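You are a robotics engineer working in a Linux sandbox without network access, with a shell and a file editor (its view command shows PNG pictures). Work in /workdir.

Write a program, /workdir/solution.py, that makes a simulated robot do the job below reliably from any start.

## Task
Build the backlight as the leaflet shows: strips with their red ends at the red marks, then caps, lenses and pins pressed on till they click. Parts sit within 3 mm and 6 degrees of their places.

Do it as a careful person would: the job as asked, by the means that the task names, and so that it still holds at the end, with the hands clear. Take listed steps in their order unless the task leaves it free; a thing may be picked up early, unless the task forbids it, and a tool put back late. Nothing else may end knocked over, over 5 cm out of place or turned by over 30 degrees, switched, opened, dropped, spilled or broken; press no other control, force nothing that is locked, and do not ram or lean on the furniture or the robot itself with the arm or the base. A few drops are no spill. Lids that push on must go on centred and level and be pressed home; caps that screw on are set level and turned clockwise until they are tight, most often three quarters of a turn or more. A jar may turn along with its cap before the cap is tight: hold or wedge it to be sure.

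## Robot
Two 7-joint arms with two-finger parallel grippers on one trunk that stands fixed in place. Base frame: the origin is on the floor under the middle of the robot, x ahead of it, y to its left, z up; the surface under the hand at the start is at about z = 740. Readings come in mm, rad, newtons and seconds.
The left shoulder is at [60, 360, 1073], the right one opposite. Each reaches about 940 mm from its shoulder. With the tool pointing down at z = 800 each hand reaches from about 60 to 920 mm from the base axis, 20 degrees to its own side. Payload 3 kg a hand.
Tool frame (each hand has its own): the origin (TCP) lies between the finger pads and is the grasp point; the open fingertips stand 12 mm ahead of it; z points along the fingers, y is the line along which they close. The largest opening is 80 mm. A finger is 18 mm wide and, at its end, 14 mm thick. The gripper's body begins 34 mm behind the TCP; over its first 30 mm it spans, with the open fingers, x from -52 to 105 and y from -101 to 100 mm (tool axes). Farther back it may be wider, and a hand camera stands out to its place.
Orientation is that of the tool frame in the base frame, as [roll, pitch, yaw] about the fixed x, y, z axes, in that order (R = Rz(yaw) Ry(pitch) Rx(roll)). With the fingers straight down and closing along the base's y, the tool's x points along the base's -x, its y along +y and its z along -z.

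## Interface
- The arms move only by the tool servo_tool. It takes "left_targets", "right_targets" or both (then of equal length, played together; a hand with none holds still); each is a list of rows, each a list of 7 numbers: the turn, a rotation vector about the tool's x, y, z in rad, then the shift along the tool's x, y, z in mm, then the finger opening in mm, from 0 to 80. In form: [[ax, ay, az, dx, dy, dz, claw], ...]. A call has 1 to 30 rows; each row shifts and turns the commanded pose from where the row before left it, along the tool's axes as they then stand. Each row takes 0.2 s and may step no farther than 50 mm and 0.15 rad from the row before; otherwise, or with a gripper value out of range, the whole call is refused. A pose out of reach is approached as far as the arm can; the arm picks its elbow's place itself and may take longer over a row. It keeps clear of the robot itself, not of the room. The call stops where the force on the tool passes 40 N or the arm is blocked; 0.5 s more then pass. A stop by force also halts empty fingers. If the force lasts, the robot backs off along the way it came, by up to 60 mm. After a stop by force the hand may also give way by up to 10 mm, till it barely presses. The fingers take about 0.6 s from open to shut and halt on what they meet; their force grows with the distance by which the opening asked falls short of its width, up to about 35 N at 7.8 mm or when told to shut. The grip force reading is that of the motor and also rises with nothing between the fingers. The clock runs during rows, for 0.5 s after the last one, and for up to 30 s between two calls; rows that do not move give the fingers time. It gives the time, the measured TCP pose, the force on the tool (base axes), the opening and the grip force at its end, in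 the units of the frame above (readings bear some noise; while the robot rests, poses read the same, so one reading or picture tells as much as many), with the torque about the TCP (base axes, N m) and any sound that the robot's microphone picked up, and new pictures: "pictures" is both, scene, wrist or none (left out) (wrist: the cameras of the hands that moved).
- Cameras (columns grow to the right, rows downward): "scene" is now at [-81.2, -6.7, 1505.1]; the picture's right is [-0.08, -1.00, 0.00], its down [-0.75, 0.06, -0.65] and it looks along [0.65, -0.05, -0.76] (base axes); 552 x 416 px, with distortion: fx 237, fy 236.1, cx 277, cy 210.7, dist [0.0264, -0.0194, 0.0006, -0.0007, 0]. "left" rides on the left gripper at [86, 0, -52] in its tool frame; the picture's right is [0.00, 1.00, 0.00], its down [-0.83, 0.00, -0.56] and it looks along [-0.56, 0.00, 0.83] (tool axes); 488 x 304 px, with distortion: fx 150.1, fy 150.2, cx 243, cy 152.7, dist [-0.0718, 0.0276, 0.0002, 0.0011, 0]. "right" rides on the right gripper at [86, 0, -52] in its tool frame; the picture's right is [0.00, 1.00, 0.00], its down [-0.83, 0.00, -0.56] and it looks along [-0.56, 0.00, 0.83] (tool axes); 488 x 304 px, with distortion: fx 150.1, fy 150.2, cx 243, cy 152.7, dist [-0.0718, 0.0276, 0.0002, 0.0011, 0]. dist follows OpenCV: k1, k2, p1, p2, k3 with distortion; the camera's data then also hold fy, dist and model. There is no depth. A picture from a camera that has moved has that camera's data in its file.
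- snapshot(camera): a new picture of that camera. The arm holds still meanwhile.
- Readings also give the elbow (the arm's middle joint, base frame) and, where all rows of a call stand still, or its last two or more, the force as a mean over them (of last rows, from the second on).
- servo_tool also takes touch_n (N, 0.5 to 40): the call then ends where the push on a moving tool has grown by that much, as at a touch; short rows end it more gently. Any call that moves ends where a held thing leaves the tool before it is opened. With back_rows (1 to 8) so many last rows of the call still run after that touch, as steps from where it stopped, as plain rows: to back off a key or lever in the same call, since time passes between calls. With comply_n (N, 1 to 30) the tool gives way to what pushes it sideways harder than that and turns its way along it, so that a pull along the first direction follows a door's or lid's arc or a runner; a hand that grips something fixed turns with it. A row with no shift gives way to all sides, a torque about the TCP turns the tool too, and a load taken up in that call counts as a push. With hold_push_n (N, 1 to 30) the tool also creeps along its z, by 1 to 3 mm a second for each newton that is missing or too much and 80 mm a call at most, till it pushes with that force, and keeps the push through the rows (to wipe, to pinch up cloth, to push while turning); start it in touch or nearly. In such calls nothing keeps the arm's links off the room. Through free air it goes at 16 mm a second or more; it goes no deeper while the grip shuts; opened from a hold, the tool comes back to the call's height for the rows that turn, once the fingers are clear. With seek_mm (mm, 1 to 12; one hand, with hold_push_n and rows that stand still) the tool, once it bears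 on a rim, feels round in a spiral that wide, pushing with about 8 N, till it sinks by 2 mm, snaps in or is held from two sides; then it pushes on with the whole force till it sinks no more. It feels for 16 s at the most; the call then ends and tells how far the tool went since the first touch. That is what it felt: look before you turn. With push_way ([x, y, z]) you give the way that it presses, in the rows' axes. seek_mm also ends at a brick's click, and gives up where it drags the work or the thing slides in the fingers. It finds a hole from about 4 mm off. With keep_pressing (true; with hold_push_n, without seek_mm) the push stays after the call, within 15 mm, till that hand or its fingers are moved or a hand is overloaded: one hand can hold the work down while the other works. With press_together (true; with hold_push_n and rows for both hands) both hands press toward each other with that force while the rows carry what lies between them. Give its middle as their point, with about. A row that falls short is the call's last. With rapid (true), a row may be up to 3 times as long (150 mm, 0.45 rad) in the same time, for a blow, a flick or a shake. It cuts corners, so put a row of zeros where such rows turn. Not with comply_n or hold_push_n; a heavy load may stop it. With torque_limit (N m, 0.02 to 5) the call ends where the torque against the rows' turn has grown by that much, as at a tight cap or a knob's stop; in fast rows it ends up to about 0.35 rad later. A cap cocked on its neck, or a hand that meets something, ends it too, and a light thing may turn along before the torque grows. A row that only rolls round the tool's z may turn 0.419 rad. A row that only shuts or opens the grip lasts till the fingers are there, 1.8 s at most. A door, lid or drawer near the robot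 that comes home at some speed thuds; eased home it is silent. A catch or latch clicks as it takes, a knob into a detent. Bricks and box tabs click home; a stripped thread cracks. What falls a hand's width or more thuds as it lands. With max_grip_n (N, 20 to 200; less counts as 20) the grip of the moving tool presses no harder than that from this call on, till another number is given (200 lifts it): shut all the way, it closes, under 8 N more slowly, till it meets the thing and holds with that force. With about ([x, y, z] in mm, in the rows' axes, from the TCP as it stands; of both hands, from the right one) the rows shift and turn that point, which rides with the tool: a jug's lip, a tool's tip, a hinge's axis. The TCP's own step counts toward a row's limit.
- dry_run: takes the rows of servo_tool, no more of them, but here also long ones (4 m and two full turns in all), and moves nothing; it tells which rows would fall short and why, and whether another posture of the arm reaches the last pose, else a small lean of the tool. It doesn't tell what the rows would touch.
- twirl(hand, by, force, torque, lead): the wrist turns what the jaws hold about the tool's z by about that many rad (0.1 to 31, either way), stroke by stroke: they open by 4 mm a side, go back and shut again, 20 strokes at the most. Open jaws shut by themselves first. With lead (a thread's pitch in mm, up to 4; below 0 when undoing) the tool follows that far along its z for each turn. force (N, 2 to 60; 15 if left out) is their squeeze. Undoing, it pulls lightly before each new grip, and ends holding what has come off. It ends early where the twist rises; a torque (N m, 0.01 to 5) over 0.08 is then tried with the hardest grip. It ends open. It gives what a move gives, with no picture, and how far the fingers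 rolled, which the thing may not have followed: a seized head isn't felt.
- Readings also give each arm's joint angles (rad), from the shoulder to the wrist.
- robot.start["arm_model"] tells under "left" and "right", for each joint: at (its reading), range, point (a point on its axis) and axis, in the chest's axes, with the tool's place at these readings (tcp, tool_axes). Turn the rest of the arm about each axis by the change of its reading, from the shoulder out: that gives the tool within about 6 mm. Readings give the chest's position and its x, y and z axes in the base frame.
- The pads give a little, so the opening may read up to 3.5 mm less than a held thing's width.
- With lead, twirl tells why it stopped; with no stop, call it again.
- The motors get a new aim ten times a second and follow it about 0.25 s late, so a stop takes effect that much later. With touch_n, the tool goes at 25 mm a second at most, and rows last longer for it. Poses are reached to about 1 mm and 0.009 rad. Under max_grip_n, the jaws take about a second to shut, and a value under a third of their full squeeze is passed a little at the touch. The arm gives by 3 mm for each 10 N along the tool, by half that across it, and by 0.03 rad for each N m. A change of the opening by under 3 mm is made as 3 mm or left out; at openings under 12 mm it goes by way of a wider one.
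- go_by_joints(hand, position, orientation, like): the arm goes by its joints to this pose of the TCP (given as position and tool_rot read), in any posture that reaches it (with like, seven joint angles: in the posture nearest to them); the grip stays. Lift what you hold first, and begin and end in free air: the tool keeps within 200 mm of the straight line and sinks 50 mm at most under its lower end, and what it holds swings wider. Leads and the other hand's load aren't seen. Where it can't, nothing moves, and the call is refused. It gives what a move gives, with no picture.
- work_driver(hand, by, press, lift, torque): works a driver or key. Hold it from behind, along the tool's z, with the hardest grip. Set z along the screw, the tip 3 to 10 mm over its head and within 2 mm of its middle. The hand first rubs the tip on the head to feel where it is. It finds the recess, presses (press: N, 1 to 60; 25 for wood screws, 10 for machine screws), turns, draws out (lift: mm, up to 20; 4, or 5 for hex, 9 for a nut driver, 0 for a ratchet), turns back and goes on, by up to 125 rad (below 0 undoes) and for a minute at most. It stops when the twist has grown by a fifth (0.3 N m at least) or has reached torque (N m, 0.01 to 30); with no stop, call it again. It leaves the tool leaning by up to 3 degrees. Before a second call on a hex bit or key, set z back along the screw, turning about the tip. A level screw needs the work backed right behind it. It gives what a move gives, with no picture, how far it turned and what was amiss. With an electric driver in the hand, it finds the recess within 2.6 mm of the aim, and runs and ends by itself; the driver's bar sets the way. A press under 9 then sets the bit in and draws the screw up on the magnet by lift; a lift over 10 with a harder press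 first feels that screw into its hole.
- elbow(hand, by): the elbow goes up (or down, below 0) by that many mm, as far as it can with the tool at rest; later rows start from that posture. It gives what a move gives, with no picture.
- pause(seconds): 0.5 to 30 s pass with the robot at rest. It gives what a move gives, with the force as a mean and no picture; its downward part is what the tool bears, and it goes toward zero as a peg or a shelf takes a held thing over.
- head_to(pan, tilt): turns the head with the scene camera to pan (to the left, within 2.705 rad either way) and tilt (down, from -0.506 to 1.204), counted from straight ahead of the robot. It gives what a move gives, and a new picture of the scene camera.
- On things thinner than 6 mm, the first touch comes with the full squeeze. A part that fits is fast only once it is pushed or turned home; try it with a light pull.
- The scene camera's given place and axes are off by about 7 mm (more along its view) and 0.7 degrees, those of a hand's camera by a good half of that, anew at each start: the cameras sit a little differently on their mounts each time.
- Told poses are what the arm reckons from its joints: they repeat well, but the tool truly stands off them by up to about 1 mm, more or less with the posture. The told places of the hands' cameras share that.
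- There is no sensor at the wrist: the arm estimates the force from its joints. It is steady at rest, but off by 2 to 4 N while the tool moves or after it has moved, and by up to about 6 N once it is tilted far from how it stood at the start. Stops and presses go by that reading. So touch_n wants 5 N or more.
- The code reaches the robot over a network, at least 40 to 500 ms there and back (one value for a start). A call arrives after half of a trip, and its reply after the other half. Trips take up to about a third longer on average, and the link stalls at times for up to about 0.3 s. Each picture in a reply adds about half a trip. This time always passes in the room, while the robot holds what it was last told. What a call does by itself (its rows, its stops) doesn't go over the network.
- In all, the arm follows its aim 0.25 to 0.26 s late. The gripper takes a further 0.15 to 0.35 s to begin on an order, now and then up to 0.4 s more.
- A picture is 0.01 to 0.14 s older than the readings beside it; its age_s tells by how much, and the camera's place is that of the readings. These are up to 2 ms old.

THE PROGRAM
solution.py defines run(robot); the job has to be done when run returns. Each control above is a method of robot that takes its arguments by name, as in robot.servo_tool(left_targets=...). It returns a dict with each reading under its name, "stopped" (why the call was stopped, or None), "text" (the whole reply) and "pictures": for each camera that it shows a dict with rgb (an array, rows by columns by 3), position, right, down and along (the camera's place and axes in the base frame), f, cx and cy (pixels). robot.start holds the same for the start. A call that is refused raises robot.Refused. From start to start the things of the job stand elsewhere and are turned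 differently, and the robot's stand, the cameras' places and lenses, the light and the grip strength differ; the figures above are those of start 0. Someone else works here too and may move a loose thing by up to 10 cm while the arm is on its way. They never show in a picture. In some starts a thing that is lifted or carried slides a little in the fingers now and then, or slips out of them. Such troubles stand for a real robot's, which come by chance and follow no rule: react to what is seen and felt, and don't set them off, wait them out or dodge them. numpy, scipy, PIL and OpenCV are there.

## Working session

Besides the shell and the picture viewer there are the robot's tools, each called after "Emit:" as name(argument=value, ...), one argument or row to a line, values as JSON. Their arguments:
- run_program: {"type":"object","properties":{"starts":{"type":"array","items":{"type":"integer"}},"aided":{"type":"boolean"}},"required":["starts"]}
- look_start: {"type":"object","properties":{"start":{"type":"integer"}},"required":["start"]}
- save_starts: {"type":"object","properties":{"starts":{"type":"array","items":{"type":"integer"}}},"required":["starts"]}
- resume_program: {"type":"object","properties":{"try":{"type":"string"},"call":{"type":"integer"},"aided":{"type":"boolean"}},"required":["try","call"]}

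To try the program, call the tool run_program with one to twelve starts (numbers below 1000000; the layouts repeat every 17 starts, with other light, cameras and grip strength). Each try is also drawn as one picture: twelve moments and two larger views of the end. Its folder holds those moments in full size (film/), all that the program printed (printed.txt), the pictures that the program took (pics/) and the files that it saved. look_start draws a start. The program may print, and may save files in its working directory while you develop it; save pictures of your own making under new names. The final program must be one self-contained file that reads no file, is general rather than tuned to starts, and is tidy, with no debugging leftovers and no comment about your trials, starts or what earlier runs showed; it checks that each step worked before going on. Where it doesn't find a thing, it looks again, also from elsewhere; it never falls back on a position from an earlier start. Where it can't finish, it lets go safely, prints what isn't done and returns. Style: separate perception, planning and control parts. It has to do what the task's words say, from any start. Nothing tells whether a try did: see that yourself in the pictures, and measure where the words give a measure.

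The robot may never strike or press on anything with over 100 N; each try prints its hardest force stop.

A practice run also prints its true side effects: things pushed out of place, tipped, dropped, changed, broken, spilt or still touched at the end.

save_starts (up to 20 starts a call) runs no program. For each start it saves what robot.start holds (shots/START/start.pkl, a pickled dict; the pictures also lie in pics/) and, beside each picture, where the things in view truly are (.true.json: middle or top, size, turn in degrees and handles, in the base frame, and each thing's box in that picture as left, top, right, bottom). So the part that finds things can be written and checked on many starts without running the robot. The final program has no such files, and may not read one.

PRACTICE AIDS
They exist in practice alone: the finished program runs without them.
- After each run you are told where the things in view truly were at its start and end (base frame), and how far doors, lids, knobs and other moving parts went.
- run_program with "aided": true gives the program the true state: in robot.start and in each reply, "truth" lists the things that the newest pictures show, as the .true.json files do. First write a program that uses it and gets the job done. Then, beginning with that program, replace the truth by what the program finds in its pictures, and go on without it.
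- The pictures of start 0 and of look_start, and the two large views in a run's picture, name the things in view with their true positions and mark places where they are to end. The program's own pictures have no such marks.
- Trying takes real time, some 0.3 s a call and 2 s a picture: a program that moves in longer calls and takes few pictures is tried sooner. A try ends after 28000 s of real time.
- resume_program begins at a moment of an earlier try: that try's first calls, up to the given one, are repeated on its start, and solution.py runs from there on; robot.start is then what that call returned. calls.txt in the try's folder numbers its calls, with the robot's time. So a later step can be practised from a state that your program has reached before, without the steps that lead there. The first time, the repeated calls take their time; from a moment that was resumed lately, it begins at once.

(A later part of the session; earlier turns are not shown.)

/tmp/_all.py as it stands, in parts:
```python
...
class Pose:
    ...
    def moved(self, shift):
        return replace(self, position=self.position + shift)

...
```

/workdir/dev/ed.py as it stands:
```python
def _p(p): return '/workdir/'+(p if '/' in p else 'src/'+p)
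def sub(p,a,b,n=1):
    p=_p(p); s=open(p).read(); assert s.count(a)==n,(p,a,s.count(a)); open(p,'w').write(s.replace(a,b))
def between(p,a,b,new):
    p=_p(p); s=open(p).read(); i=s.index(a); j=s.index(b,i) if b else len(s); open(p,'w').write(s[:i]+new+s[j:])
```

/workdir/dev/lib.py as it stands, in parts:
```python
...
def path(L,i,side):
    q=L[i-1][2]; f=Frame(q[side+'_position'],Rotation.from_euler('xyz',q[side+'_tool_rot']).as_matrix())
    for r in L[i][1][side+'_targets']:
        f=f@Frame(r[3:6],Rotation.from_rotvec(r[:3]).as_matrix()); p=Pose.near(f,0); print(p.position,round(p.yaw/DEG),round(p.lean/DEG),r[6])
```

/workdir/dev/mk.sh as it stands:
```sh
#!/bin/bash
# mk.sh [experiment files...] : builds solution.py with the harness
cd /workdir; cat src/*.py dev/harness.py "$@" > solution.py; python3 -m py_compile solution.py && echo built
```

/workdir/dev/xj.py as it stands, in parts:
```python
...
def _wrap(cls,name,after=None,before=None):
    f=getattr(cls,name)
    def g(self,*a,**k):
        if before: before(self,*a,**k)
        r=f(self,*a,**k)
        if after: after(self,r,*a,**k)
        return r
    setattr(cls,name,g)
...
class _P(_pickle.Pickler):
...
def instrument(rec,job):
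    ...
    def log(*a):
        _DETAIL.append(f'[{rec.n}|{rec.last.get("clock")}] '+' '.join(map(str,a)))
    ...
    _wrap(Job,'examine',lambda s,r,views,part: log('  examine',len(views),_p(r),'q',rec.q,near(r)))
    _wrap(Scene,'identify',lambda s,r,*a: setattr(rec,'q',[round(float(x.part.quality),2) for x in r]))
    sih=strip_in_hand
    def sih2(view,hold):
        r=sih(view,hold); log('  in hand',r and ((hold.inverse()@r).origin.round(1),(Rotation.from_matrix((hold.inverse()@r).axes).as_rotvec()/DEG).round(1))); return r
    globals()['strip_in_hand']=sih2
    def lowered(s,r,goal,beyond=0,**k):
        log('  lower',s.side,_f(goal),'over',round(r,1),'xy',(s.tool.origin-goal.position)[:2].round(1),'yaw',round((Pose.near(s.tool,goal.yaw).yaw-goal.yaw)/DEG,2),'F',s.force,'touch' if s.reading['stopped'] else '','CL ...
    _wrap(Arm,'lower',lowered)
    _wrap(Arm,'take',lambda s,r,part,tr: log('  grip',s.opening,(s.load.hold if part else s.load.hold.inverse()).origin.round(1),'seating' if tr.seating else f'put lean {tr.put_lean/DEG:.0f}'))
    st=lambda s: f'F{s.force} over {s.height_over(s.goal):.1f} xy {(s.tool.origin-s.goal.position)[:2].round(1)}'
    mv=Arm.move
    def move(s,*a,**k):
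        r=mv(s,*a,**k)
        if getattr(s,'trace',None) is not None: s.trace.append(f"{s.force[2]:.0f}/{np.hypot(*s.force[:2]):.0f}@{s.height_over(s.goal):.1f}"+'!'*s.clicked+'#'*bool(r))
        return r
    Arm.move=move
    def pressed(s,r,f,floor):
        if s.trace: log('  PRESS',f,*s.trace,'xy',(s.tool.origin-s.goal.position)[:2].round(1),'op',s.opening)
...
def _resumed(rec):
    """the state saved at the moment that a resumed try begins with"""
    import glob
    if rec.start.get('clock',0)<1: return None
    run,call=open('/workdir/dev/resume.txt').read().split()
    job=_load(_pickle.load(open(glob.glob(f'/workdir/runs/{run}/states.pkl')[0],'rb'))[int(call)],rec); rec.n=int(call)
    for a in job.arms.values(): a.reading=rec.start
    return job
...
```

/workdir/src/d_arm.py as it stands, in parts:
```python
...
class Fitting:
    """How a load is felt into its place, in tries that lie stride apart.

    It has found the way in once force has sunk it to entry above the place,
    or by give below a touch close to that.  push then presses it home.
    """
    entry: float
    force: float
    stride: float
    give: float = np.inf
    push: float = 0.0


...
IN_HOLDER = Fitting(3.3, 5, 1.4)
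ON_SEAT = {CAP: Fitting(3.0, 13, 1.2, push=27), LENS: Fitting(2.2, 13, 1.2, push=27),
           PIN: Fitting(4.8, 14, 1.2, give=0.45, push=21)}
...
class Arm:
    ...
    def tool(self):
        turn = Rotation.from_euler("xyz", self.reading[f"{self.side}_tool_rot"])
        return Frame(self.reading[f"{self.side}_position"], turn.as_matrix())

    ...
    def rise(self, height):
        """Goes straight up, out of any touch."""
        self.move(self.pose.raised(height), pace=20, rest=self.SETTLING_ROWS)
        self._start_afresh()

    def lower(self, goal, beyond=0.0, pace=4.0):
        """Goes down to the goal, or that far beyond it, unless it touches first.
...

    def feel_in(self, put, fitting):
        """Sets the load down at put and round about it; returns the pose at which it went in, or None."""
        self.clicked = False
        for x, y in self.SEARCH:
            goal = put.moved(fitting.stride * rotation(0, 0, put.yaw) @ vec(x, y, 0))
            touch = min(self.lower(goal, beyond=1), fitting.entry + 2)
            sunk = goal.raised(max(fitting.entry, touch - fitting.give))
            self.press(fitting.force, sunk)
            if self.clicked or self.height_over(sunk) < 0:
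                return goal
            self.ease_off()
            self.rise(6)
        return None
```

```bash
cd /workdir; python3 - <<'E'
import sys; sys.path.insert(0,'/workdir/dev')
from ed import *
sub('d_arm.py','''    It has found the way in once force has sunk it to entry above the place,
    or by give below a touch close to that.  push then presses it home.
    """''','''    It has to come down within slack of where it is aimed.  It has found the
    way in once force has sunk it to entry above the place, or by give below
    a touch close to that.  push then presses it home.
    """''')
sub('d_arm.py','''    give: float = np.inf
''','''    slack: float = np.inf
    give: float = np.inf
''')
sub('d_arm.py','LENS: Fitting(2.2, 13, 1.2, push=27)','LENS: Fitting(2.2, 13, 1.2, slack=0.7, push=27)')
sub('d_arm.py','''    def feel_in(self, put, fitting):''','''    def land(self, goal, slack):
        """Lowers the load onto the goal, and once more if it comes down too far aside; returns what lower does."""
        height = self.lower(goal, beyond=1)
        miss = (self.tool.origin - goal.position) * (1, 1, 0)
        if self.clicked or np.linalg.norm(miss) < slack:
            return height
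        self.rise(6)
        return self.lower(goal.moved(-0.6 * miss), beyond=1)

    def feel_in(self, put, fitting):''')
sub('d_arm.py','touch = min(self.lower(goal, beyond=1), fitting.entry + 2)','touch = min(self.land(goal, fitting.slack), fitting.entry + 2)')
sub('dev/xj.py','''    _wrap(Arm,'lower',lowered)
''','''    _wrap(Arm,'lower',lowered)
    _wrap(Arm,'land',lambda s,r,goal,slack: (slack<9 and log('  LANDED',round(r,1),(s.tool.origin-goal.position)[:2].round(1)),setattr(s,'goal',goal)))
''')
E
dev/mk.sh dev/xj.py; awk 'length>120' src/*.py
```

```text
built
```

Emit:
run_program(
  starts=[134,77,86,84,71,80,63,65,52,139,110,131],
  aided=true,
)

```text
start 134: the program ran to its end; ended at 997 s after 440 calls; force stops 2, the hardest at 40 N; side effects: none; picture: runs/026_start134/film.png
truly, at the start (base frame, mm): backlight chassis middle [612.0, 7.0, 750.0], turned -91.0 degrees; diode strip middle [693.0, -229.0, 762.0], turned -2.0 degrees; diode strip middle [691.0, -279.0, 762.0], turned -2.0 degrees; diode strip middle [689.0, -329.0, 762.0], turned -2.0 degrees; retaining cap middle [719.0, -396.0, 757.0], turned -86.0 degrees; retaining cap middle [815.0, -485.0, 745.0], turned -98.0 degrees; retaining cap middle [674.0, -399.0, 757.0], turned -86.0 degrees; retaining cap middle [779.0, -423.0, 745.0], turned -147.0 degrees; retaining cap middle [560.0, -368.0, 745.0], turned 63.0 degrees; retaining cap middle [501.0, -400.0, 745.0], turned -80.0 degrees; diode lens middle [747.0, 270.0, 756.0], turned -90.0 degrees; diode lens middle [701.0, 312.0, 756.0], turned -90.0 degrees; diode lens middle [701.0, 270.0, 756.0], turned -90.0 degrees; diode lens middle [701.0, 228.0, 756.0], turned -90.0 degrees; diode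 lens middle [693.0, 404.0, 744.0], turned -153.0 degrees; diode lens middle [604.0, 292.0, 756.0], turned -121.0 degrees
truly, at the end (base frame, mm): backlight chassis middle [611.0, 7.0, 750.0], turned -91.0 degrees; diode strip middle [551.0, 7.0, 755.0], turned -91.0 degrees; diode strip middle [610.0, 6.0, 755.0], turned -91.0 degrees; diode strip middle [671.0, 6.0, 755.0], turned -91.0 degrees; retaining cap middle [668.0, -129.0, 759.0], turned 118.0 degrees; retaining cap middle [673.0, 124.0, 759.0], turned 77.0 degrees; retaining cap middle [553.0, 126.0, 759.0], turned -71.0 degrees; retaining cap middle [608.0, -128.0, 759.0], turned -131.0 degrees; retaining cap middle [613.0, 125.0, 759.0], turned 62.0 degrees; retaining cap middle [548.0, -127.0, 759.0], turned -36.0 degrees; diode lens middle [551.0, 7.0, 757.0], turned 160.0 degrees; diode lens middle [609.0, -74.0, 757.0], turned 150.0 degrees; diode lens middle [671.0, 6.0, 757.0], turned -103.0 degrees; diode lens middle [550.0, -73.0, 757.0], turned -132.0 degrees; diode lens middle [672.0, 86.0, 757.0], turned -90.0 degrees; diode lens middle [612.0, 86.0, 757.0], turned -132.0 degrees
[199|482] the left hand lost its load.
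[440|997] The backlight is built.
[440|997] wall 3042 calls 440

start 77: the program ran to its end; ended at 887 s after 427 calls; force stops 2, the hardest at 41 N; side effects: none; picture: runs/026_start77/film.png
truly, at the start (base frame, mm): backlight chassis middle [608.0, -80.0, 750.0], turned 2.0 degrees; diode strip middle [552.0, -246.0, 762.0], turned 3.0 degrees; diode strip middle [555.0, -296.0, 762.0], turned 3.0 degrees; diode strip middle [557.0, -346.0, 762.0], turned 3.0 degrees; retaining cap middle [794.0, -422.0, 757.0], turned -69.0 degrees; retaining cap middle [729.0, -563.0, 745.0], turned 30.0 degrees; retaining cap middle [748.0, -409.0, 757.0], turned -118.0 degrees; retaining cap middle [540.0, -561.0, 745.0], turned -18.0 degrees; retaining cap middle [514.0, -433.0, 745.0], turned -12.0 degrees; retaining cap middle [537.0, -476.0, 745.0], turned 26.0 degrees; diode lens middle [764.0, 347.0, 744.0], turned -152.0 degrees; diode lens middle [747.0, 220.0, 756.0], turned -90.0 degrees; diode lens middle [737.0, 110.0, 744.0], turned -56.0 degrees; diode lens middle [701.0, 262.0, 756.0], turned -90.0 degrees; diode lens middle [701.0, 220.0, 756.0], turned -90.0 degrees; diode lens middle [723.0, 163.0, 756.0], turned -121.0 degrees
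truly, at the end (base frame, mm): backlight chassis middle [607.0, -75.0, 750.0], turned 2.0 degrees; diode strip middle [606.0, -16.0, 755.0], turned 2.0 degrees; diode strip middle [607.0, -75.0, 755.0], turned 2.0 degrees; diode strip middle [609.0, -135.0, 755.0], turned 2.0 degrees; retaining cap middle [740.0, -12.0, 759.0], turned 49.0 degrees; retaining cap middle [487.0, -19.0, 759.0], turned 89.0 degrees; retaining cap middle [742.0, -72.0, 759.0], turned -145.0 degrees; retaining cap middle [491.0, -139.0, 759.0], turned 54.0 degrees; retaining cap middle [744.0, -132.0, 759.0], turned -29.0 degrees; retaining cap middle [489.0, -79.0, 759.0], turned 40.0 degrees; diode lens middle [689.0, -133.0, 757.0], turned -78.0 degrees; diode lens middle [529.0, -137.0, 757.0], turned -90.0 degrees; diode lens middle [686.0, -14.0, 757.0], turned -56.0 degrees; diode lens middle [526.0, -18.0, 757.0], turned -166.0 degrees; diode lens middle [609.0, -135.0, 757.0], turned -150.0 degrees; diode lens middle [606.0, -16.0, 757.0], turned -134.0 degrees
[235|501] the lens did not click.
[427|886] The backlight is built.
[427|886] wall 2725 calls 427

start 86: the program ran to its end; ended at 819 s after 382 calls; force stops 0; side effects: none; picture: runs/026_start86/film.png
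truly, at the start (base frame, mm): backlight chassis middle [501.0, -53.0, 750.0], turned 11.0 degrees; diode strip middle [673.0, -222.0, 762.0], turned 0.0 degrees; diode strip middle [673.0, -272.0, 762.0], turned 0.0 degrees; diode strip middle [673.0, -322.0, 762.0], turned 0.0 degrees; retaining cap middle [739.0, -506.0, 745.0], turned -44.0 degrees; retaining cap middle [676.0, -381.0, 757.0], turned -91.0 degrees; retaining cap middle [551.0, -495.0, 745.0], turned 125.0 degrees; retaining cap middle [499.0, -395.0, 745.0], turned -49.0 degrees; retaining cap middle [593.0, -547.0, 745.0], turned -174.0 degrees; diode lens middle [815.0, 360.0, 744.0], turned -74.0 degrees; diode lens middle [756.0, 177.0, 756.0], turned -124.0 degrees; diode lens middle [892.0, 254.0, 744.0], turned -84.0 degrees; diode lens middle [658.0, 426.0, 744.0], turned -85.0 degrees; diode lens middle [718.0, 203.0, 756.0], turned -124.0 degrees; diode lens middle [696.0, 130.0, 749.0], turned 142.0 degrees; diode lens middle [704.0, 263.0, 756.0], turned -124.0 degrees
truly, at the end (base frame, mm): backlight chassis middle [507.0, -53.0, 750.0], turned 10.0 degrees; diode strip middle [497.0, 6.0, 755.0], turned 10.0 degrees; diode strip middle [508.0, -53.0, 755.0], turned 10.0 degrees; diode strip middle [517.0, -112.0, 755.0], turned 10.0 degrees; retaining cap middle [630.0, 30.0, 759.0], turned -44.0 degrees; retaining cap middle [401.0, -133.0, 759.0], turned 61.0 degrees; retaining cap middle [651.0, -89.0, 759.0], turned -101.0 degrees; retaining cap middle [381.0, -14.0, 759.0], turned 167.0 degrees; retaining cap middle [640.0, -29.0, 759.0], turned -48.0 degrees; retaining cap middle [391.0, -73.0, 759.0], turned -69.0 degrees; diode lens middle [497.0, 6.0, 757.0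], turned -134.0 degrees; diode lens middle [517.0, -112.0, 757.0], turned 161.0 degrees; diode lens middle [429.0, -67.0, 757.0], turned 156.0 degrees; diode lens middle [439.0, -126.0, 757.0], turned -86.0 degrees; diode lens middle [508.0, -53.0, 757.0], turned -124.0 degrees; diode lens middle [418.0, -7.0, 757.0], turned -154.0 degrees
[382|819] The backlight is built.
[382|819] wall 2441 calls 382

start 84: the program ran to its end; ended at 893 s after 423 calls; force stops 0; side effects: none; picture: runs/026_start84/film.png
truly, at the start (base frame, mm): backlight chassis middle [713.0, -3.0, 750.0], turned -94.0 degrees; diode strip middle [673.0, -222.0, 762.0], turned 0.0 degrees; diode strip middle [673.0, -272.0, 762.0], turned 0.0 degrees; diode strip middle [673.0, -322.0, 762.0], turned 0.0 degrees; retaining cap middle [644.0, -377.0, 757.0], turned -85.0 degrees; retaining cap middle [648.0, -417.0, 757.0], turned -85.0 degrees; retaining cap middle [569.0, -373.0, 745.0], turned -40.0 degrees; retaining cap middle [618.0, -466.0, 745.0], turned -15.0 degrees; diode lens middle [676.0, 415.0, 744.0], turned -90.0 degrees; diode lens middle [821.0, 216.0, 744.0], turned -102.0 degrees; diode lens middle [741.0, 331.0, 756.0], turned -2.0 degrees; diode lens middle [701.0, 270.0, 756.0], turned -90.0 degrees; diode lens middle [699.0, 202.0, 749.0], turned 0.0 degrees; diode lens middle [607.0, 311.0, 756.0], turned 83.0 degrees; diode lens middle [655.0, 270.0, 756.0], turned -90.0 degrees; diode lens middle [655.0, 228.0, 756.0], turned -90.0 degrees
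truly, at the end (base frame, mm): backlight chassis middle [714.0, 1.0, 750.0], turned -94.0 degrees; diode strip middle [654.0, 6.0, 755.0], turned -94.0 degrees; diode strip middle [714.0, 1.0, 755.0], turned -94.0 degrees; diode strip middle [773.0, -3.0, 755.0], turned -94.0 degrees; retaining cap middle [644.0, -129.0, 759.0], turned 10.0 degrees; retaining cap middle [704.0, -133.0, 759.0], turned 63.0 degrees; retaining cap middle [662.0, 123.0, 759.0], turned -90.0 degrees; retaining cap middle [764.0, -137.0, 759.0], turned 118.0 degrees; retaining cap middle [782.0, 115.0, 759.0], turned -149.0 degrees; retaining cap middle [722.0, 119.0, 759.0], turned -61.0 degrees; diode lens middle [773.0, -3.0, 757.0], turned 165.0 degrees; diode lens middle [708.0, -78.0, 757.0], turned -97.0 degrees; diode lens middle [714.0, 1.0, 757.0], turned -164.0 degrees; diode lens middle [779.0, 77.0, 757.0], turned 148.0 degrees; diode lens middle [648.0, -74.0, 757.0], turned -136.0 degrees; diode lens middle [768.0, -82.0, 757.0], turned -135.0 degrees
[423|893] The backlight is built.
[423|893] wall 2720 calls 423

start 71: the program ran to its end; ended at 1300 s after 536 calls; force stops 0; side effects: none; picture: runs/026_start71/film.png
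truly, at the start (base frame, mm): backlight chassis middle [607.0, 89.0, 750.0], turned -87.0 degrees; diode strip middle [673.0, -122.0, 762.0], turned 0.0 degrees; diode strip middle [673.0, -172.0, 762.0], turned 0.0 degrees; diode strip middle [673.0, -222.0, 762.0], turned 0.0 degrees; retaining cap middle [612.0, -320.0, 757.0], turned 69.0 degrees; retaining cap middle [570.0, -339.0, 757.0], turned 123.0 degrees; retaining cap middle [702.0, -288.0, 745.0], turned 49.0 degrees; retaining cap middle [523.0, -375.0, 745.0], turned 45.0 degrees; diode lens middle [800.0, 455.0, 744.0], turned 155.0 degrees; diode lens middle [747.0, 370.0, 756.0], turned -90.0 degrees; diode lens middle [781.0, 237.0, 744.0], turned 87.0 degrees; diode lens middle [691.0, 461.0, 744.0], turned 90.0 degrees; diode lens middle [701.0, 370.0, 756.0], turned -90.0 degrees; diode lens middle [701.0, 328.0, 756.0], turned -90.0 degrees; diode lens middle [522.0, 376.0, 744.0], turned 33.0 degrees; diode lens middle [642.0, 376.0, 756.0], turned 31.0 degrees
truly, at the end (base frame, mm): backlight chassis middle [607.0, 92.0, 750.0], turned -88.0 degrees; diode strip middle [548.0, 89.0, 755.0], turned -88.0 degrees; diode strip middle [608.0, 92.0, 755.0], turned -88.0 degrees; diode strip middle [667.0, 94.0, 755.0], turned -88.0 degrees; retaining cap middle [602.0, 210.0, 759.0], turned 138.0 degrees; retaining cap middle [662.0, 213.0, 759.0], turned 33.0 degrees; retaining cap middle [553.0, -45.0, 759.0], turned 54.0 degrees; retaining cap middle [613.0, -43.0, 759.0], turned 105.0 degrees; retaining cap middle [673.0, -40.0, 759.0], turned 51.0 degrees; retaining cap middle [542.0, 208.0, 759.0], turned 15.0 degrees; diode lens middle [604.0, 172.0, 757.0], turned 124.0 degrees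; diode lens middle [611.0, 12.0, 757.0], turned 135.0 degrees; diode lens middle [551.0, 10.0, 757.0], turned -33.0 degrees; diode lens middle [544.0, 169.0, 757.0], turned 131.0 degrees; diode lens middle [608.0, 92.0, 757.0], turned -75.0 degrees; diode lens middle [664.0, 174.0, 757.0], turned -89.0 degrees
[153|413] the right arm did not arrive.
[439|1022] the right hand lost its load.
[536|1300] The backlight is built.
[536|1300] wall 3827 calls 536

start 80: the program ran to its end; ended at 915 s after 449 calls; force stops 2, the hardest at 40 N; side effects: none; picture: runs/026_start80/film.png
truly, at the start (base frame, mm): backlight chassis middle [583.0, 1.0, 750.0], turned -18.0 degrees; diode strip middle [675.0, -199.0, 762.0], turned 8.0 degrees; diode strip middle [682.0, -249.0, 762.0], turned 8.0 degrees; diode strip middle [689.0, -298.0, 762.0], turned 8.0 degrees; retaining cap middle [761.0, -368.0, 757.0], turned -90.0 degrees; retaining cap middle [761.0, -408.0, 757.0], turned -90.0 degrees; retaining cap middle [491.0, -371.0, 745.0], turned -7.0 degrees; retaining cap middle [695.0, -460.0, 745.0], turned -45.0 degrees; retaining cap middle [489.0, -275.0, 745.0], turned -44.0 degrees; retaining cap middle [569.0, -468.0, 745.0], turned 154.0 degrees; diode lens middle [760.0, 326.0, 756.0], turned -8.0 degrees; diode lens middle [804.0, 261.0, 744.0], turned -90.0 degrees; diode lens middle [594.0, 388.0, 744.0], turned -62.0 degrees; diode lens middle [741.0, 263.0, 756.0], turned 142.0 degrees; diode lens middle [701.0, 228.0, 756.0], turned -90.0 degrees; diode lens middle [635.0, 349.0, 744.0], turned -103.0 degrees
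truly, at the end (base frame, mm): backlight chassis middle [583.0, -4.0, 750.0], turned -18.0 degrees; diode strip middle [602.0, 53.0, 755.0], turned -18.0 degrees; diode strip middle [583.0, -4.0, 755.0], turned -18.0 degrees; diode strip middle [565.0, -61.0, 755.0], turned -18.0 degrees; retaining cap middle [730.0, 10.0, 759.0], turned -17.0 degrees; retaining cap middle [490.0, 90.0, 759.0], turned -10.0 degrees; retaining cap middle [692.0, -104.0, 759.0], turned -21.0 degrees; retaining cap middle [452.0, -24.0, 759.0], turned 30.0 degrees; retaining cap middle [711.0, -47.0, 759.0], turned -58.0 degrees; retaining cap middle [471.0, 33.0, 759.0], turned -176.0 degrees; diode lens middle [565.0, -61.0, 757.0], turned -7.0 degrees; diode lens middle [508.0, 21.0, 757.0], turned 110.0 degrees; diode lens middle [641.0, -86.0, 757.0], turned 149.0 degrees; diode lens middle [489.0, -36.0, 757.0], turned -137.0 degrees; diode lens middle [583.0, -4.0, 757.0], turned 95.0 degrees; diode lens middle [678.0, 28.0, 757.0], turned -91.0 degrees
[449|915] The backlight is built.
[449|915] wall 2701 calls 449

start 63: the program ran to its end; ended at 1009 s after 503 calls; force stops 3, the hardest at 41 N; side effects: none; picture: runs/026_start63/film.png
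truly, at the start (base frame, mm): backlight chassis middle [583.0, 1.0, 750.0], turned -18.0 degrees; diode strip middle [675.0, -199.0, 762.0], turned 8.0 degrees; diode strip middle [682.0, -249.0, 762.0], turned 8.0 degrees; diode strip middle [689.0, -298.0, 762.0], turned 8.0 degrees; retaining cap middle [761.0, -368.0, 757.0], turned -90.0 degrees; retaining cap middle [761.0, -408.0, 757.0], turned -90.0 degrees; retaining cap middle [491.0, -371.0, 745.0], turned -7.0 degrees; retaining cap middle [489.0, -275.0, 745.0], turned -44.0 degrees; retaining cap middle [569.0, -468.0, 745.0], turned 154.0 degrees; diode lens middle [760.0, 326.0, 756.0], turned -8.0 degrees; diode lens middle [896.0, 278.0, 744.0], turned -115.0 degrees; diode lens middle [804.0, 261.0, 744.0], turned -90.0 degrees; diode lens middle [594.0, 388.0, 744.0], turned -62.0 degrees; diode lens middle [741.0, 263.0, 756.0], turned 142.0 degrees; diode lens middle [701.0, 228.0, 756.0], turned -90.0 degrees; diode lens middle [635.0, 349.0, 744.0], turned -103.0 degrees
truly, at the end (base frame, mm): backlight chassis middle [582.0, -1.0, 750.0], turned -19.0 degrees; diode strip middle [601.0, 55.0, 755.0], turned -19.0 degrees; diode strip middle [582.0, -1.0, 755.0], turned -19.0 degrees; diode strip middle [563.0, -58.0, 755.0], turned -19.0 degrees; retaining cap middle [729.0, 13.0, 759.0], turned -20.0 degrees; retaining cap middle [489.0, 93.0, 759.0], turned -12.0 degrees; retaining cap middle [691.0, -101.0, 759.0], turned -44.0 degrees; retaining cap middle [451.0, -20.0, 759.0], turned 61.0 degrees; retaining cap middle [710.0, -44.0, 759.0], turned -43.0 degrees; retaining cap middle [470.0, 37.0, 759.0], turned -176.0 degrees; diode lens middle [639.0, -84.0, 757.0], turned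 -7.0 degrees; diode lens middle [506.0, 24.0, 757.0], turned 95.0 degrees; diode lens middle [563.0, -58.0, 757.0], turned 150.0 degrees; diode lens middle [487.0, -33.0, 757.0], turned -135.0 degrees; diode lens middle [582.0, -1.0, 757.0], turned 94.0 degrees; diode lens middle [601.0, 55.0, 757.0], turned -90.0 degrees
[354|680] the lens did not click.
[503|1009] The backlight is built.
[503|1009] wall 3140 calls 503

start 65: the program ran to its end; ended at 1101 s after 451 calls; force stops 0; side effects: none; picture: runs/026_start65/film.png
truly, at the start (base frame, mm): backlight chassis middle [694.0, -2.0, 750.0], turned -170.0 degrees; diode strip middle [689.0, -201.0, 762.0], turned 0.0 degrees; diode strip middle [689.0, -251.0, 762.0], turned 0.0 degrees; diode strip middle [688.0, -301.0, 762.0], turned 0.0 degrees; retaining cap middle [504.0, -367.0, 745.0], turned -1.0 degrees; retaining cap middle [579.0, -508.0, 745.0], turned -121.0 degrees; diode lens middle [846.0, 304.0, 756.0], turned 82.0 degrees; diode lens middle [824.0, 161.0, 744.0], turned -98.0 degrees; diode lens middle [801.0, 270.0, 756.0], turned -90.0 degrees; diode lens middle [802.0, 195.0, 749.0], turned -1.0 degrees; diode lens middle [763.0, 423.0, 744.0], turned -125.0 degrees; diode lens middle [745.0, 279.0, 756.0], turned -33.0 degrees; diode lens middle [764.0, 214.0, 756.0], turned -138.0 degrees; support pin middle [631.0, 395.0, 746.0], turned 1.0 degrees; support pin middle [561.0, 227.0, 746.0], turned -27.0 degrees; strip rest middle [689.0, -251.0, 749.0], turned -90.0 degrees
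truly, at the end (base frame, mm): backlight chassis middle [694.0, -2.0, 750.0], turned -170.0 degrees; diode strip middle [683.0, 57.0, 755.0], turned -170.0 degrees; diode strip middle [694.0, -2.0, 755.0], turned -170.0 degrees; diode strip middle [705.0, -61.0, 755.0], turned -170.0 degrees; retaining cap middle [799.0, 78.0, 759.0], turned -168.0 degrees; retaining cap middle [810.0, 19.0, 759.0], turned 49.0 degrees; retaining cap middle [820.0, -40.0, 759.0], turned 86.0 degrees; retaining cap middle [550.0, 34.0, 759.0], turned -105.0 degrees; retaining cap middle [561.0, -26.0, 759.0], turned -1.0 degrees; retaining cap middle [571.0, -85.0, 759.0], turned 73.0 degrees; diode lens middle [615.0, -16.0, 757.0], turned 67.0 degrees; diode lens middle [605.0, 43.0, 757.0], turned 65.0 degrees; diode lens middle [683.0, 57.0, 757.0], turned -116.0 degrees; diode lens middle [783.0, -47.0, 757.0], turned -158.0 degrees; diode lens middle [772.0, 12.0, 757.0], turned 0.0 degrees; diode lens middle [705.0, -61.0, 757.0], turned -165.0 degrees
[451|1100] The backlight is built.
[451|1100] wall 3254 calls 451

start 52: the program ran to its end; ended at 781 s after 387 calls; force stops 0; side effects: none; picture: runs/026_start52/film.png
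truly, at the start (base frame, mm): backlight chassis middle [501.0, -53.0, 750.0], turned 11.0 degrees; diode strip middle [673.0, -222.0, 762.0], turned 0.0 degrees; diode strip middle [673.0, -272.0, 762.0], turned 0.0 degrees; diode strip middle [673.0, -322.0, 762.0], turned 0.0 degrees; retaining cap middle [780.0, -390.0, 745.0], turned -160.0 degrees; retaining cap middle [739.0, -506.0, 745.0], turned -44.0 degrees; retaining cap middle [676.0, -381.0, 757.0], turned -91.0 degrees; retaining cap middle [551.0, -495.0, 745.0], turned 125.0 degrees; retaining cap middle [499.0, -395.0, 745.0], turned -49.0 degrees; diode lens middle [756.0, 177.0, 756.0], turned -124.0 degrees; diode lens middle [658.0, 426.0, 744.0], turned -85.0 degrees; diode lens middle [718.0, 203.0, 756.0], turned -124.0 degrees; diode lens middle [696.0, 130.0, 749.0], turned 142.0 degrees; diode lens middle [704.0, 263.0, 756.0], turned -124.0 degrees; diode lens middle [680.0, 228.0, 756.0], turned -124.0 degrees; diode lens middle [657.0, 194.0, 756.0], turned -124.0 degrees
truly, at the end (base frame, mm): backlight chassis middle [503.0, -52.0, 750.0], turned 10.0 degrees; diode strip middle [492.0, 7.0, 755.0], turned 10.0 degrees; diode strip middle [502.0, -52.0, 755.0], turned 10.0 degrees; diode strip middle [513.0, -111.0, 755.0], turned 10.0 degrees; retaining cap middle [625.0, 30.0, 759.0], turned -44.0 degrees; retaining cap middle [386.0, -73.0, 759.0], turned 62.0 degrees; retaining cap middle [646.0, -88.0, 759.0], turned -102.0 degrees; retaining cap middle [397.0, -132.0, 759.0], turned -178.0 degrees; retaining cap middle [636.0, -29.0, 759.0], turned -50.0 degrees; retaining cap middle [376.0, -13.0, 759.0], turned -116.0 degrees; diode lens middle [492.0, 7.0, 757.0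], turned -133.0 degrees; diode lens middle [592.0, -97.0, 757.0], turned 161.0 degrees; diode lens middle [424.0, -66.0, 757.0], turned 159.0 degrees; diode lens middle [434.0, -125.0, 757.0], turned -100.0 degrees; diode lens middle [513.0, -111.0, 757.0], turned -169.0 degrees; diode lens middle [413.0, -7.0, 757.0], turned 149.0 degrees
[357|707] no loose pin is in sight.
[387|781] The backlight is built.
[387|781] wall 2292 calls 387

start 139: the program ran to its end; ended at 1412 s after 620 calls; force stops 4, the hardest at 44 N; side effects: none; picture: runs/026_start139/film.png
truly, at the start (base frame, mm): backlight chassis middle [607.0, 89.0, 750.0], turned -87.0 degrees; diode strip middle [673.0, -122.0, 762.0], turned 0.0 degrees; diode strip middle [673.0, -172.0, 762.0], turned 0.0 degrees; diode strip middle [673.0, -222.0, 762.0], turned 0.0 degrees; retaining cap middle [612.0, -320.0, 757.0], turned 69.0 degrees; retaining cap middle [570.0, -339.0, 757.0], turned 123.0 degrees; retaining cap middle [702.0, -288.0, 745.0], turned 49.0 degrees; retaining cap middle [523.0, -375.0, 745.0], turned 45.0 degrees; diode lens middle [800.0, 455.0, 744.0], turned 155.0 degrees; diode lens middle [747.0, 370.0, 756.0], turned -90.0 degrees; diode lens middle [781.0, 237.0, 744.0], turned 87.0 degrees; diode lens middle [691.0, 461.0, 744.0], turned 90.0 degrees; diode lens middle [701.0, 370.0, 756.0], turned -90.0 degrees; diode lens middle [701.0, 328.0, 756.0], turned -90.0 degrees; diode lens middle [522.0, 376.0, 744.0], turned 33.0 degrees; diode lens middle [642.0, 376.0, 756.0], turned 31.0 degrees
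truly, at the end (base frame, mm): backlight chassis middle [611.0, 89.0, 750.0], turned -87.0 degrees; diode strip middle [552.0, 85.0, 755.0], turned -87.0 degrees; diode strip middle [611.0, 88.0, 755.0], turned -87.0 degrees; diode strip middle [671.0, 92.0, 755.0], turned -87.0 degrees; retaining cap middle [605.0, 206.0, 759.0], turned 139.0 degrees; retaining cap middle [545.0, 203.0, 759.0], turned 60.0 degrees; retaining cap middle [559.0, -49.0, 759.0], turned 58.0 degrees; retaining cap middle [619.0, -46.0, 759.0], turned 107.0 degrees; retaining cap middle [679.0, -43.0, 759.0], turned 50.0 degrees; retaining cap middle [665.0, 210.0, 759.0], turned 47.0 degrees; diode lens middle [607.0, 168.0, 757.0], turned 140.0 degrees; diode lens middle [556.0, 5.0, 757.0], turned 11.0 degrees; diode lens middle [671.0, 92.0, 757.0], turned 89.0 degrees; diode lens middle [552.0, 85.0, 757.0], turned 10.0 degrees; diode lens middle [611.0, 88.0, 757.0], turned -90.0 degrees; diode lens middle [675.0, 12.0, 757.0], turned -90.0 degrees
[323|711] the lens did not click.
[620|1412] The backlight is built.
[620|1412] wall 4353 calls 620

start 110: the program ran to its end; ended at 1297 s after 557 calls; force stops 1, the hardest at 42 N; side effects: none; picture: runs/026_start110/film.png
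truly, at the start (base frame, mm): backlight chassis middle [620.0, 20.0, 750.0], turned 8.0 degrees; diode strip middle [576.0, -161.0, 762.0], turned 4.0 degrees; diode strip middle [579.0, -211.0, 762.0], turned 4.0 degrees; diode strip middle [582.0, -261.0, 762.0], turned 4.0 degrees; retaining cap middle [684.0, -421.0, 745.0], turned -143.0 degrees; retaining cap middle [596.0, -358.0, 757.0], turned -123.0 degrees; retaining cap middle [586.0, -403.0, 757.0], turned 148.0 degrees; retaining cap middle [558.0, -333.0, 757.0], turned -123.0 degrees; retaining cap middle [533.0, -484.0, 745.0], turned -155.0 degrees; diode lens middle [644.0, 436.0, 744.0], turned -24.0 degrees; diode lens middle [766.0, 267.0, 756.0], turned -87.0 degrees; diode lens middle [768.0, 225.0, 756.0], turned -87.0 degrees; diode lens middle [717.0, 306.0, 756.0], turned -87.0 degrees; diode lens middle [720.0, 264.0, 756.0], turned -87.0 degrees; diode lens middle [722.0, 222.0, 756.0], turned -87.0 degrees; diode lens middle [690.0, 399.0, 744.0], turned -40.0 degrees
truly, at the end (base frame, mm): backlight chassis middle [612.0, 23.0, 750.0], turned 8.0 degrees; diode strip middle [604.0, 82.0, 755.0], turned 8.0 degrees; diode strip middle [612.0, 23.0, 755.0], turned 8.0 degrees; diode strip middle [624.0, -37.0, 755.0], turned 8.0 degrees; retaining cap middle [487.0, 65.0, 759.0], turned -134.0 degrees; retaining cap middle [746.0, 42.0, 759.0], turned 170.0 degrees; retaining cap middle [496.0, 5.0, 759.0], turned -63.0 degrees; retaining cap middle [755.0, -17.0, 759.0], turned 27.0 degrees; retaining cap middle [504.0, -54.0, 759.0], turned -84.0 degrees; retaining cap middle [737.0, 102.0, 759.0], turned 98.0 degrees; diode lens middle [533.0, 11.0, 757.0], turned -60.0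 degrees; diode lens middle [624.0, -37.0, 757.0], turned -161.0 degrees; diode lens middle [612.0, 23.0, 757.0], turned -119.0 degrees; diode lens middle [703.0, -25.0, 757.0], turned -132.0 degrees; diode lens middle [692.0, 34.0, 757.0], turned -86.0 degrees; diode lens middle [683.0, 94.0, 757.0], turned -86.0 degrees
[109|284] a cap is not where it was.
[286|640] the lens did not click.
[370|827] the fingers did not find what was seen.
[557|1297] The backlight is built.
[557|1297] wall 3802 calls 557

start 131: the program ran to its end; ended at 1223 s after 538 calls; force stops 3, the hardest at 43 N; side effects: none; picture: runs/026_start131/film.png
truly, at the start (base frame, mm): backlight chassis middle [583.0, 1.0, 750.0], turned -18.0 degrees; diode strip middle [675.0, -199.0, 762.0], turned 8.0 degrees; diode strip middle [682.0, -249.0, 762.0], turned 8.0 degrees; diode strip middle [689.0, -298.0, 762.0], turned 8.0 degrees; retaining cap middle [491.0, -371.0, 745.0], turned -7.0 degrees; retaining cap middle [695.0, -460.0, 745.0], turned -45.0 degrees; retaining cap middle [489.0, -275.0, 745.0], turned -44.0 degrees; retaining cap middle [569.0, -468.0, 745.0], turned 154.0 degrees; diode lens middle [760.0, 326.0, 756.0], turned -8.0 degrees; diode lens middle [804.0, 261.0, 744.0], turned -90.0 degrees; diode lens middle [594.0, 388.0, 744.0], turned -62.0 degrees; diode lens middle [741.0, 263.0, 756.0], turned 142.0 degrees; diode lens middle [701.0, 228.0, 756.0], turned -90.0 degrees; diode lens middle [635.0, 349.0, 744.0], turned -103.0 degrees; diode lens middle [655.0, 270.0, 756.0], turned -90.0 degrees; diode lens middle [595.0, 179.0, 744.0], turned 95.0 degrees
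truly, at the end (base frame, mm): backlight chassis middle [587.0, -6.0, 750.0], turned -19.0 degrees; diode strip middle [607.0, 50.0, 755.0], turned -19.0 degrees; diode strip middle [587.0, -6.0, 755.0], turned -19.0 degrees; diode strip middle [566.0, -63.0, 755.0], turned -19.0 degrees; retaining cap middle [735.0, 8.0, 759.0], turned -20.0 degrees; retaining cap middle [495.0, 88.0, 760.0], turned -14.0 degrees; retaining cap middle [696.0, -106.0, 759.0], turned -18.0 degrees; retaining cap middle [457.0, -26.0, 759.0], turned 59.0 degrees; retaining cap middle [715.0, -49.0, 759.0], turned -60.0 degrees; retaining cap middle [476.0, 31.0, 759.0], turned -176.0 degrees; diode lens middle [642.0, -88.0, 757.0], turned -109.0 degrees; diode lens middle [490.0, -38.0, 757.0], turned 124.0 degrees; diode lens middle [531.0, 76.0, 757.0], turned -68.0 degrees; diode lens middle [566.0, -63.0, 757.0], turned -61.0 degrees; diode lens middle [587.0, -6.0, 757.0], turned 89.0 degrees; diode lens middle [682.0, 25.0, 757.0], turned -89.0 degrees
[53|179] the right hand lost its load.
[325|691] the lens did not click.
[399|891] no loose lens is in sight.
[538|1223] The backlight is built.
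[538|1223] wall 3617 calls 538
```

```bash
cd /workdir; ls; ls src dev bak; wc -l src/*.py; ls runs | tail -15
```

```text
__pycache__
bak
dev
pics
runs
shots
solution.py
src
start0
v
bak:
final_023.py
final_024.py
src_017
src_020
src_022

dev:
base0.py
c1.py
cal5L.pkl
close.py
data.py
e1.py
e2.py
e3.py
ed.py
edge.py
endview.py
facing.py
gal.py
gripstat.py
harness.py
lay.py
lensstat.py
lensxy.py
lib.py
m1.py
m2.py
m3.py
m4.py
m5.py
m6.py
m7.py
mk.sh
mont.py
plans.py
q.py
seats.py
show.sh
snaps.py
t1.py
t2.py
t3.py
t4.py
t5.py
t6.py
t7.py
t8.py
t9.py
vis0.py
x0.py
x1.py
x2.py
x3.py
xd.py
xj.py
xp.py
xq.py

src:
a_geometry.py
b1_view.py
b2_chassis.py
b3_parts.py
b4_scene.py
c1_reach.py
c2_relief.py
c3_planner.py
d_arm.py
e_job.py
   336 src/a_geometry.py
   284 src/b1_view.py
   265 src/b2_chassis.py
   232 src/b3_parts.py
   300 src/b4_scene.py
    62 src/c1_reach.py
    56 src/c2_relief.py
   379 src/c3_planner.py
   244 src/d_arm.py
   455 src/e_job.py
  2613 total
025_start135
025_start139
025_start140
026_start110
026_start131
026_start134
026_start139
026_start52
026_start63
026_start65
026_start71
026_start77
026_start80
026_start84
026_start86
```

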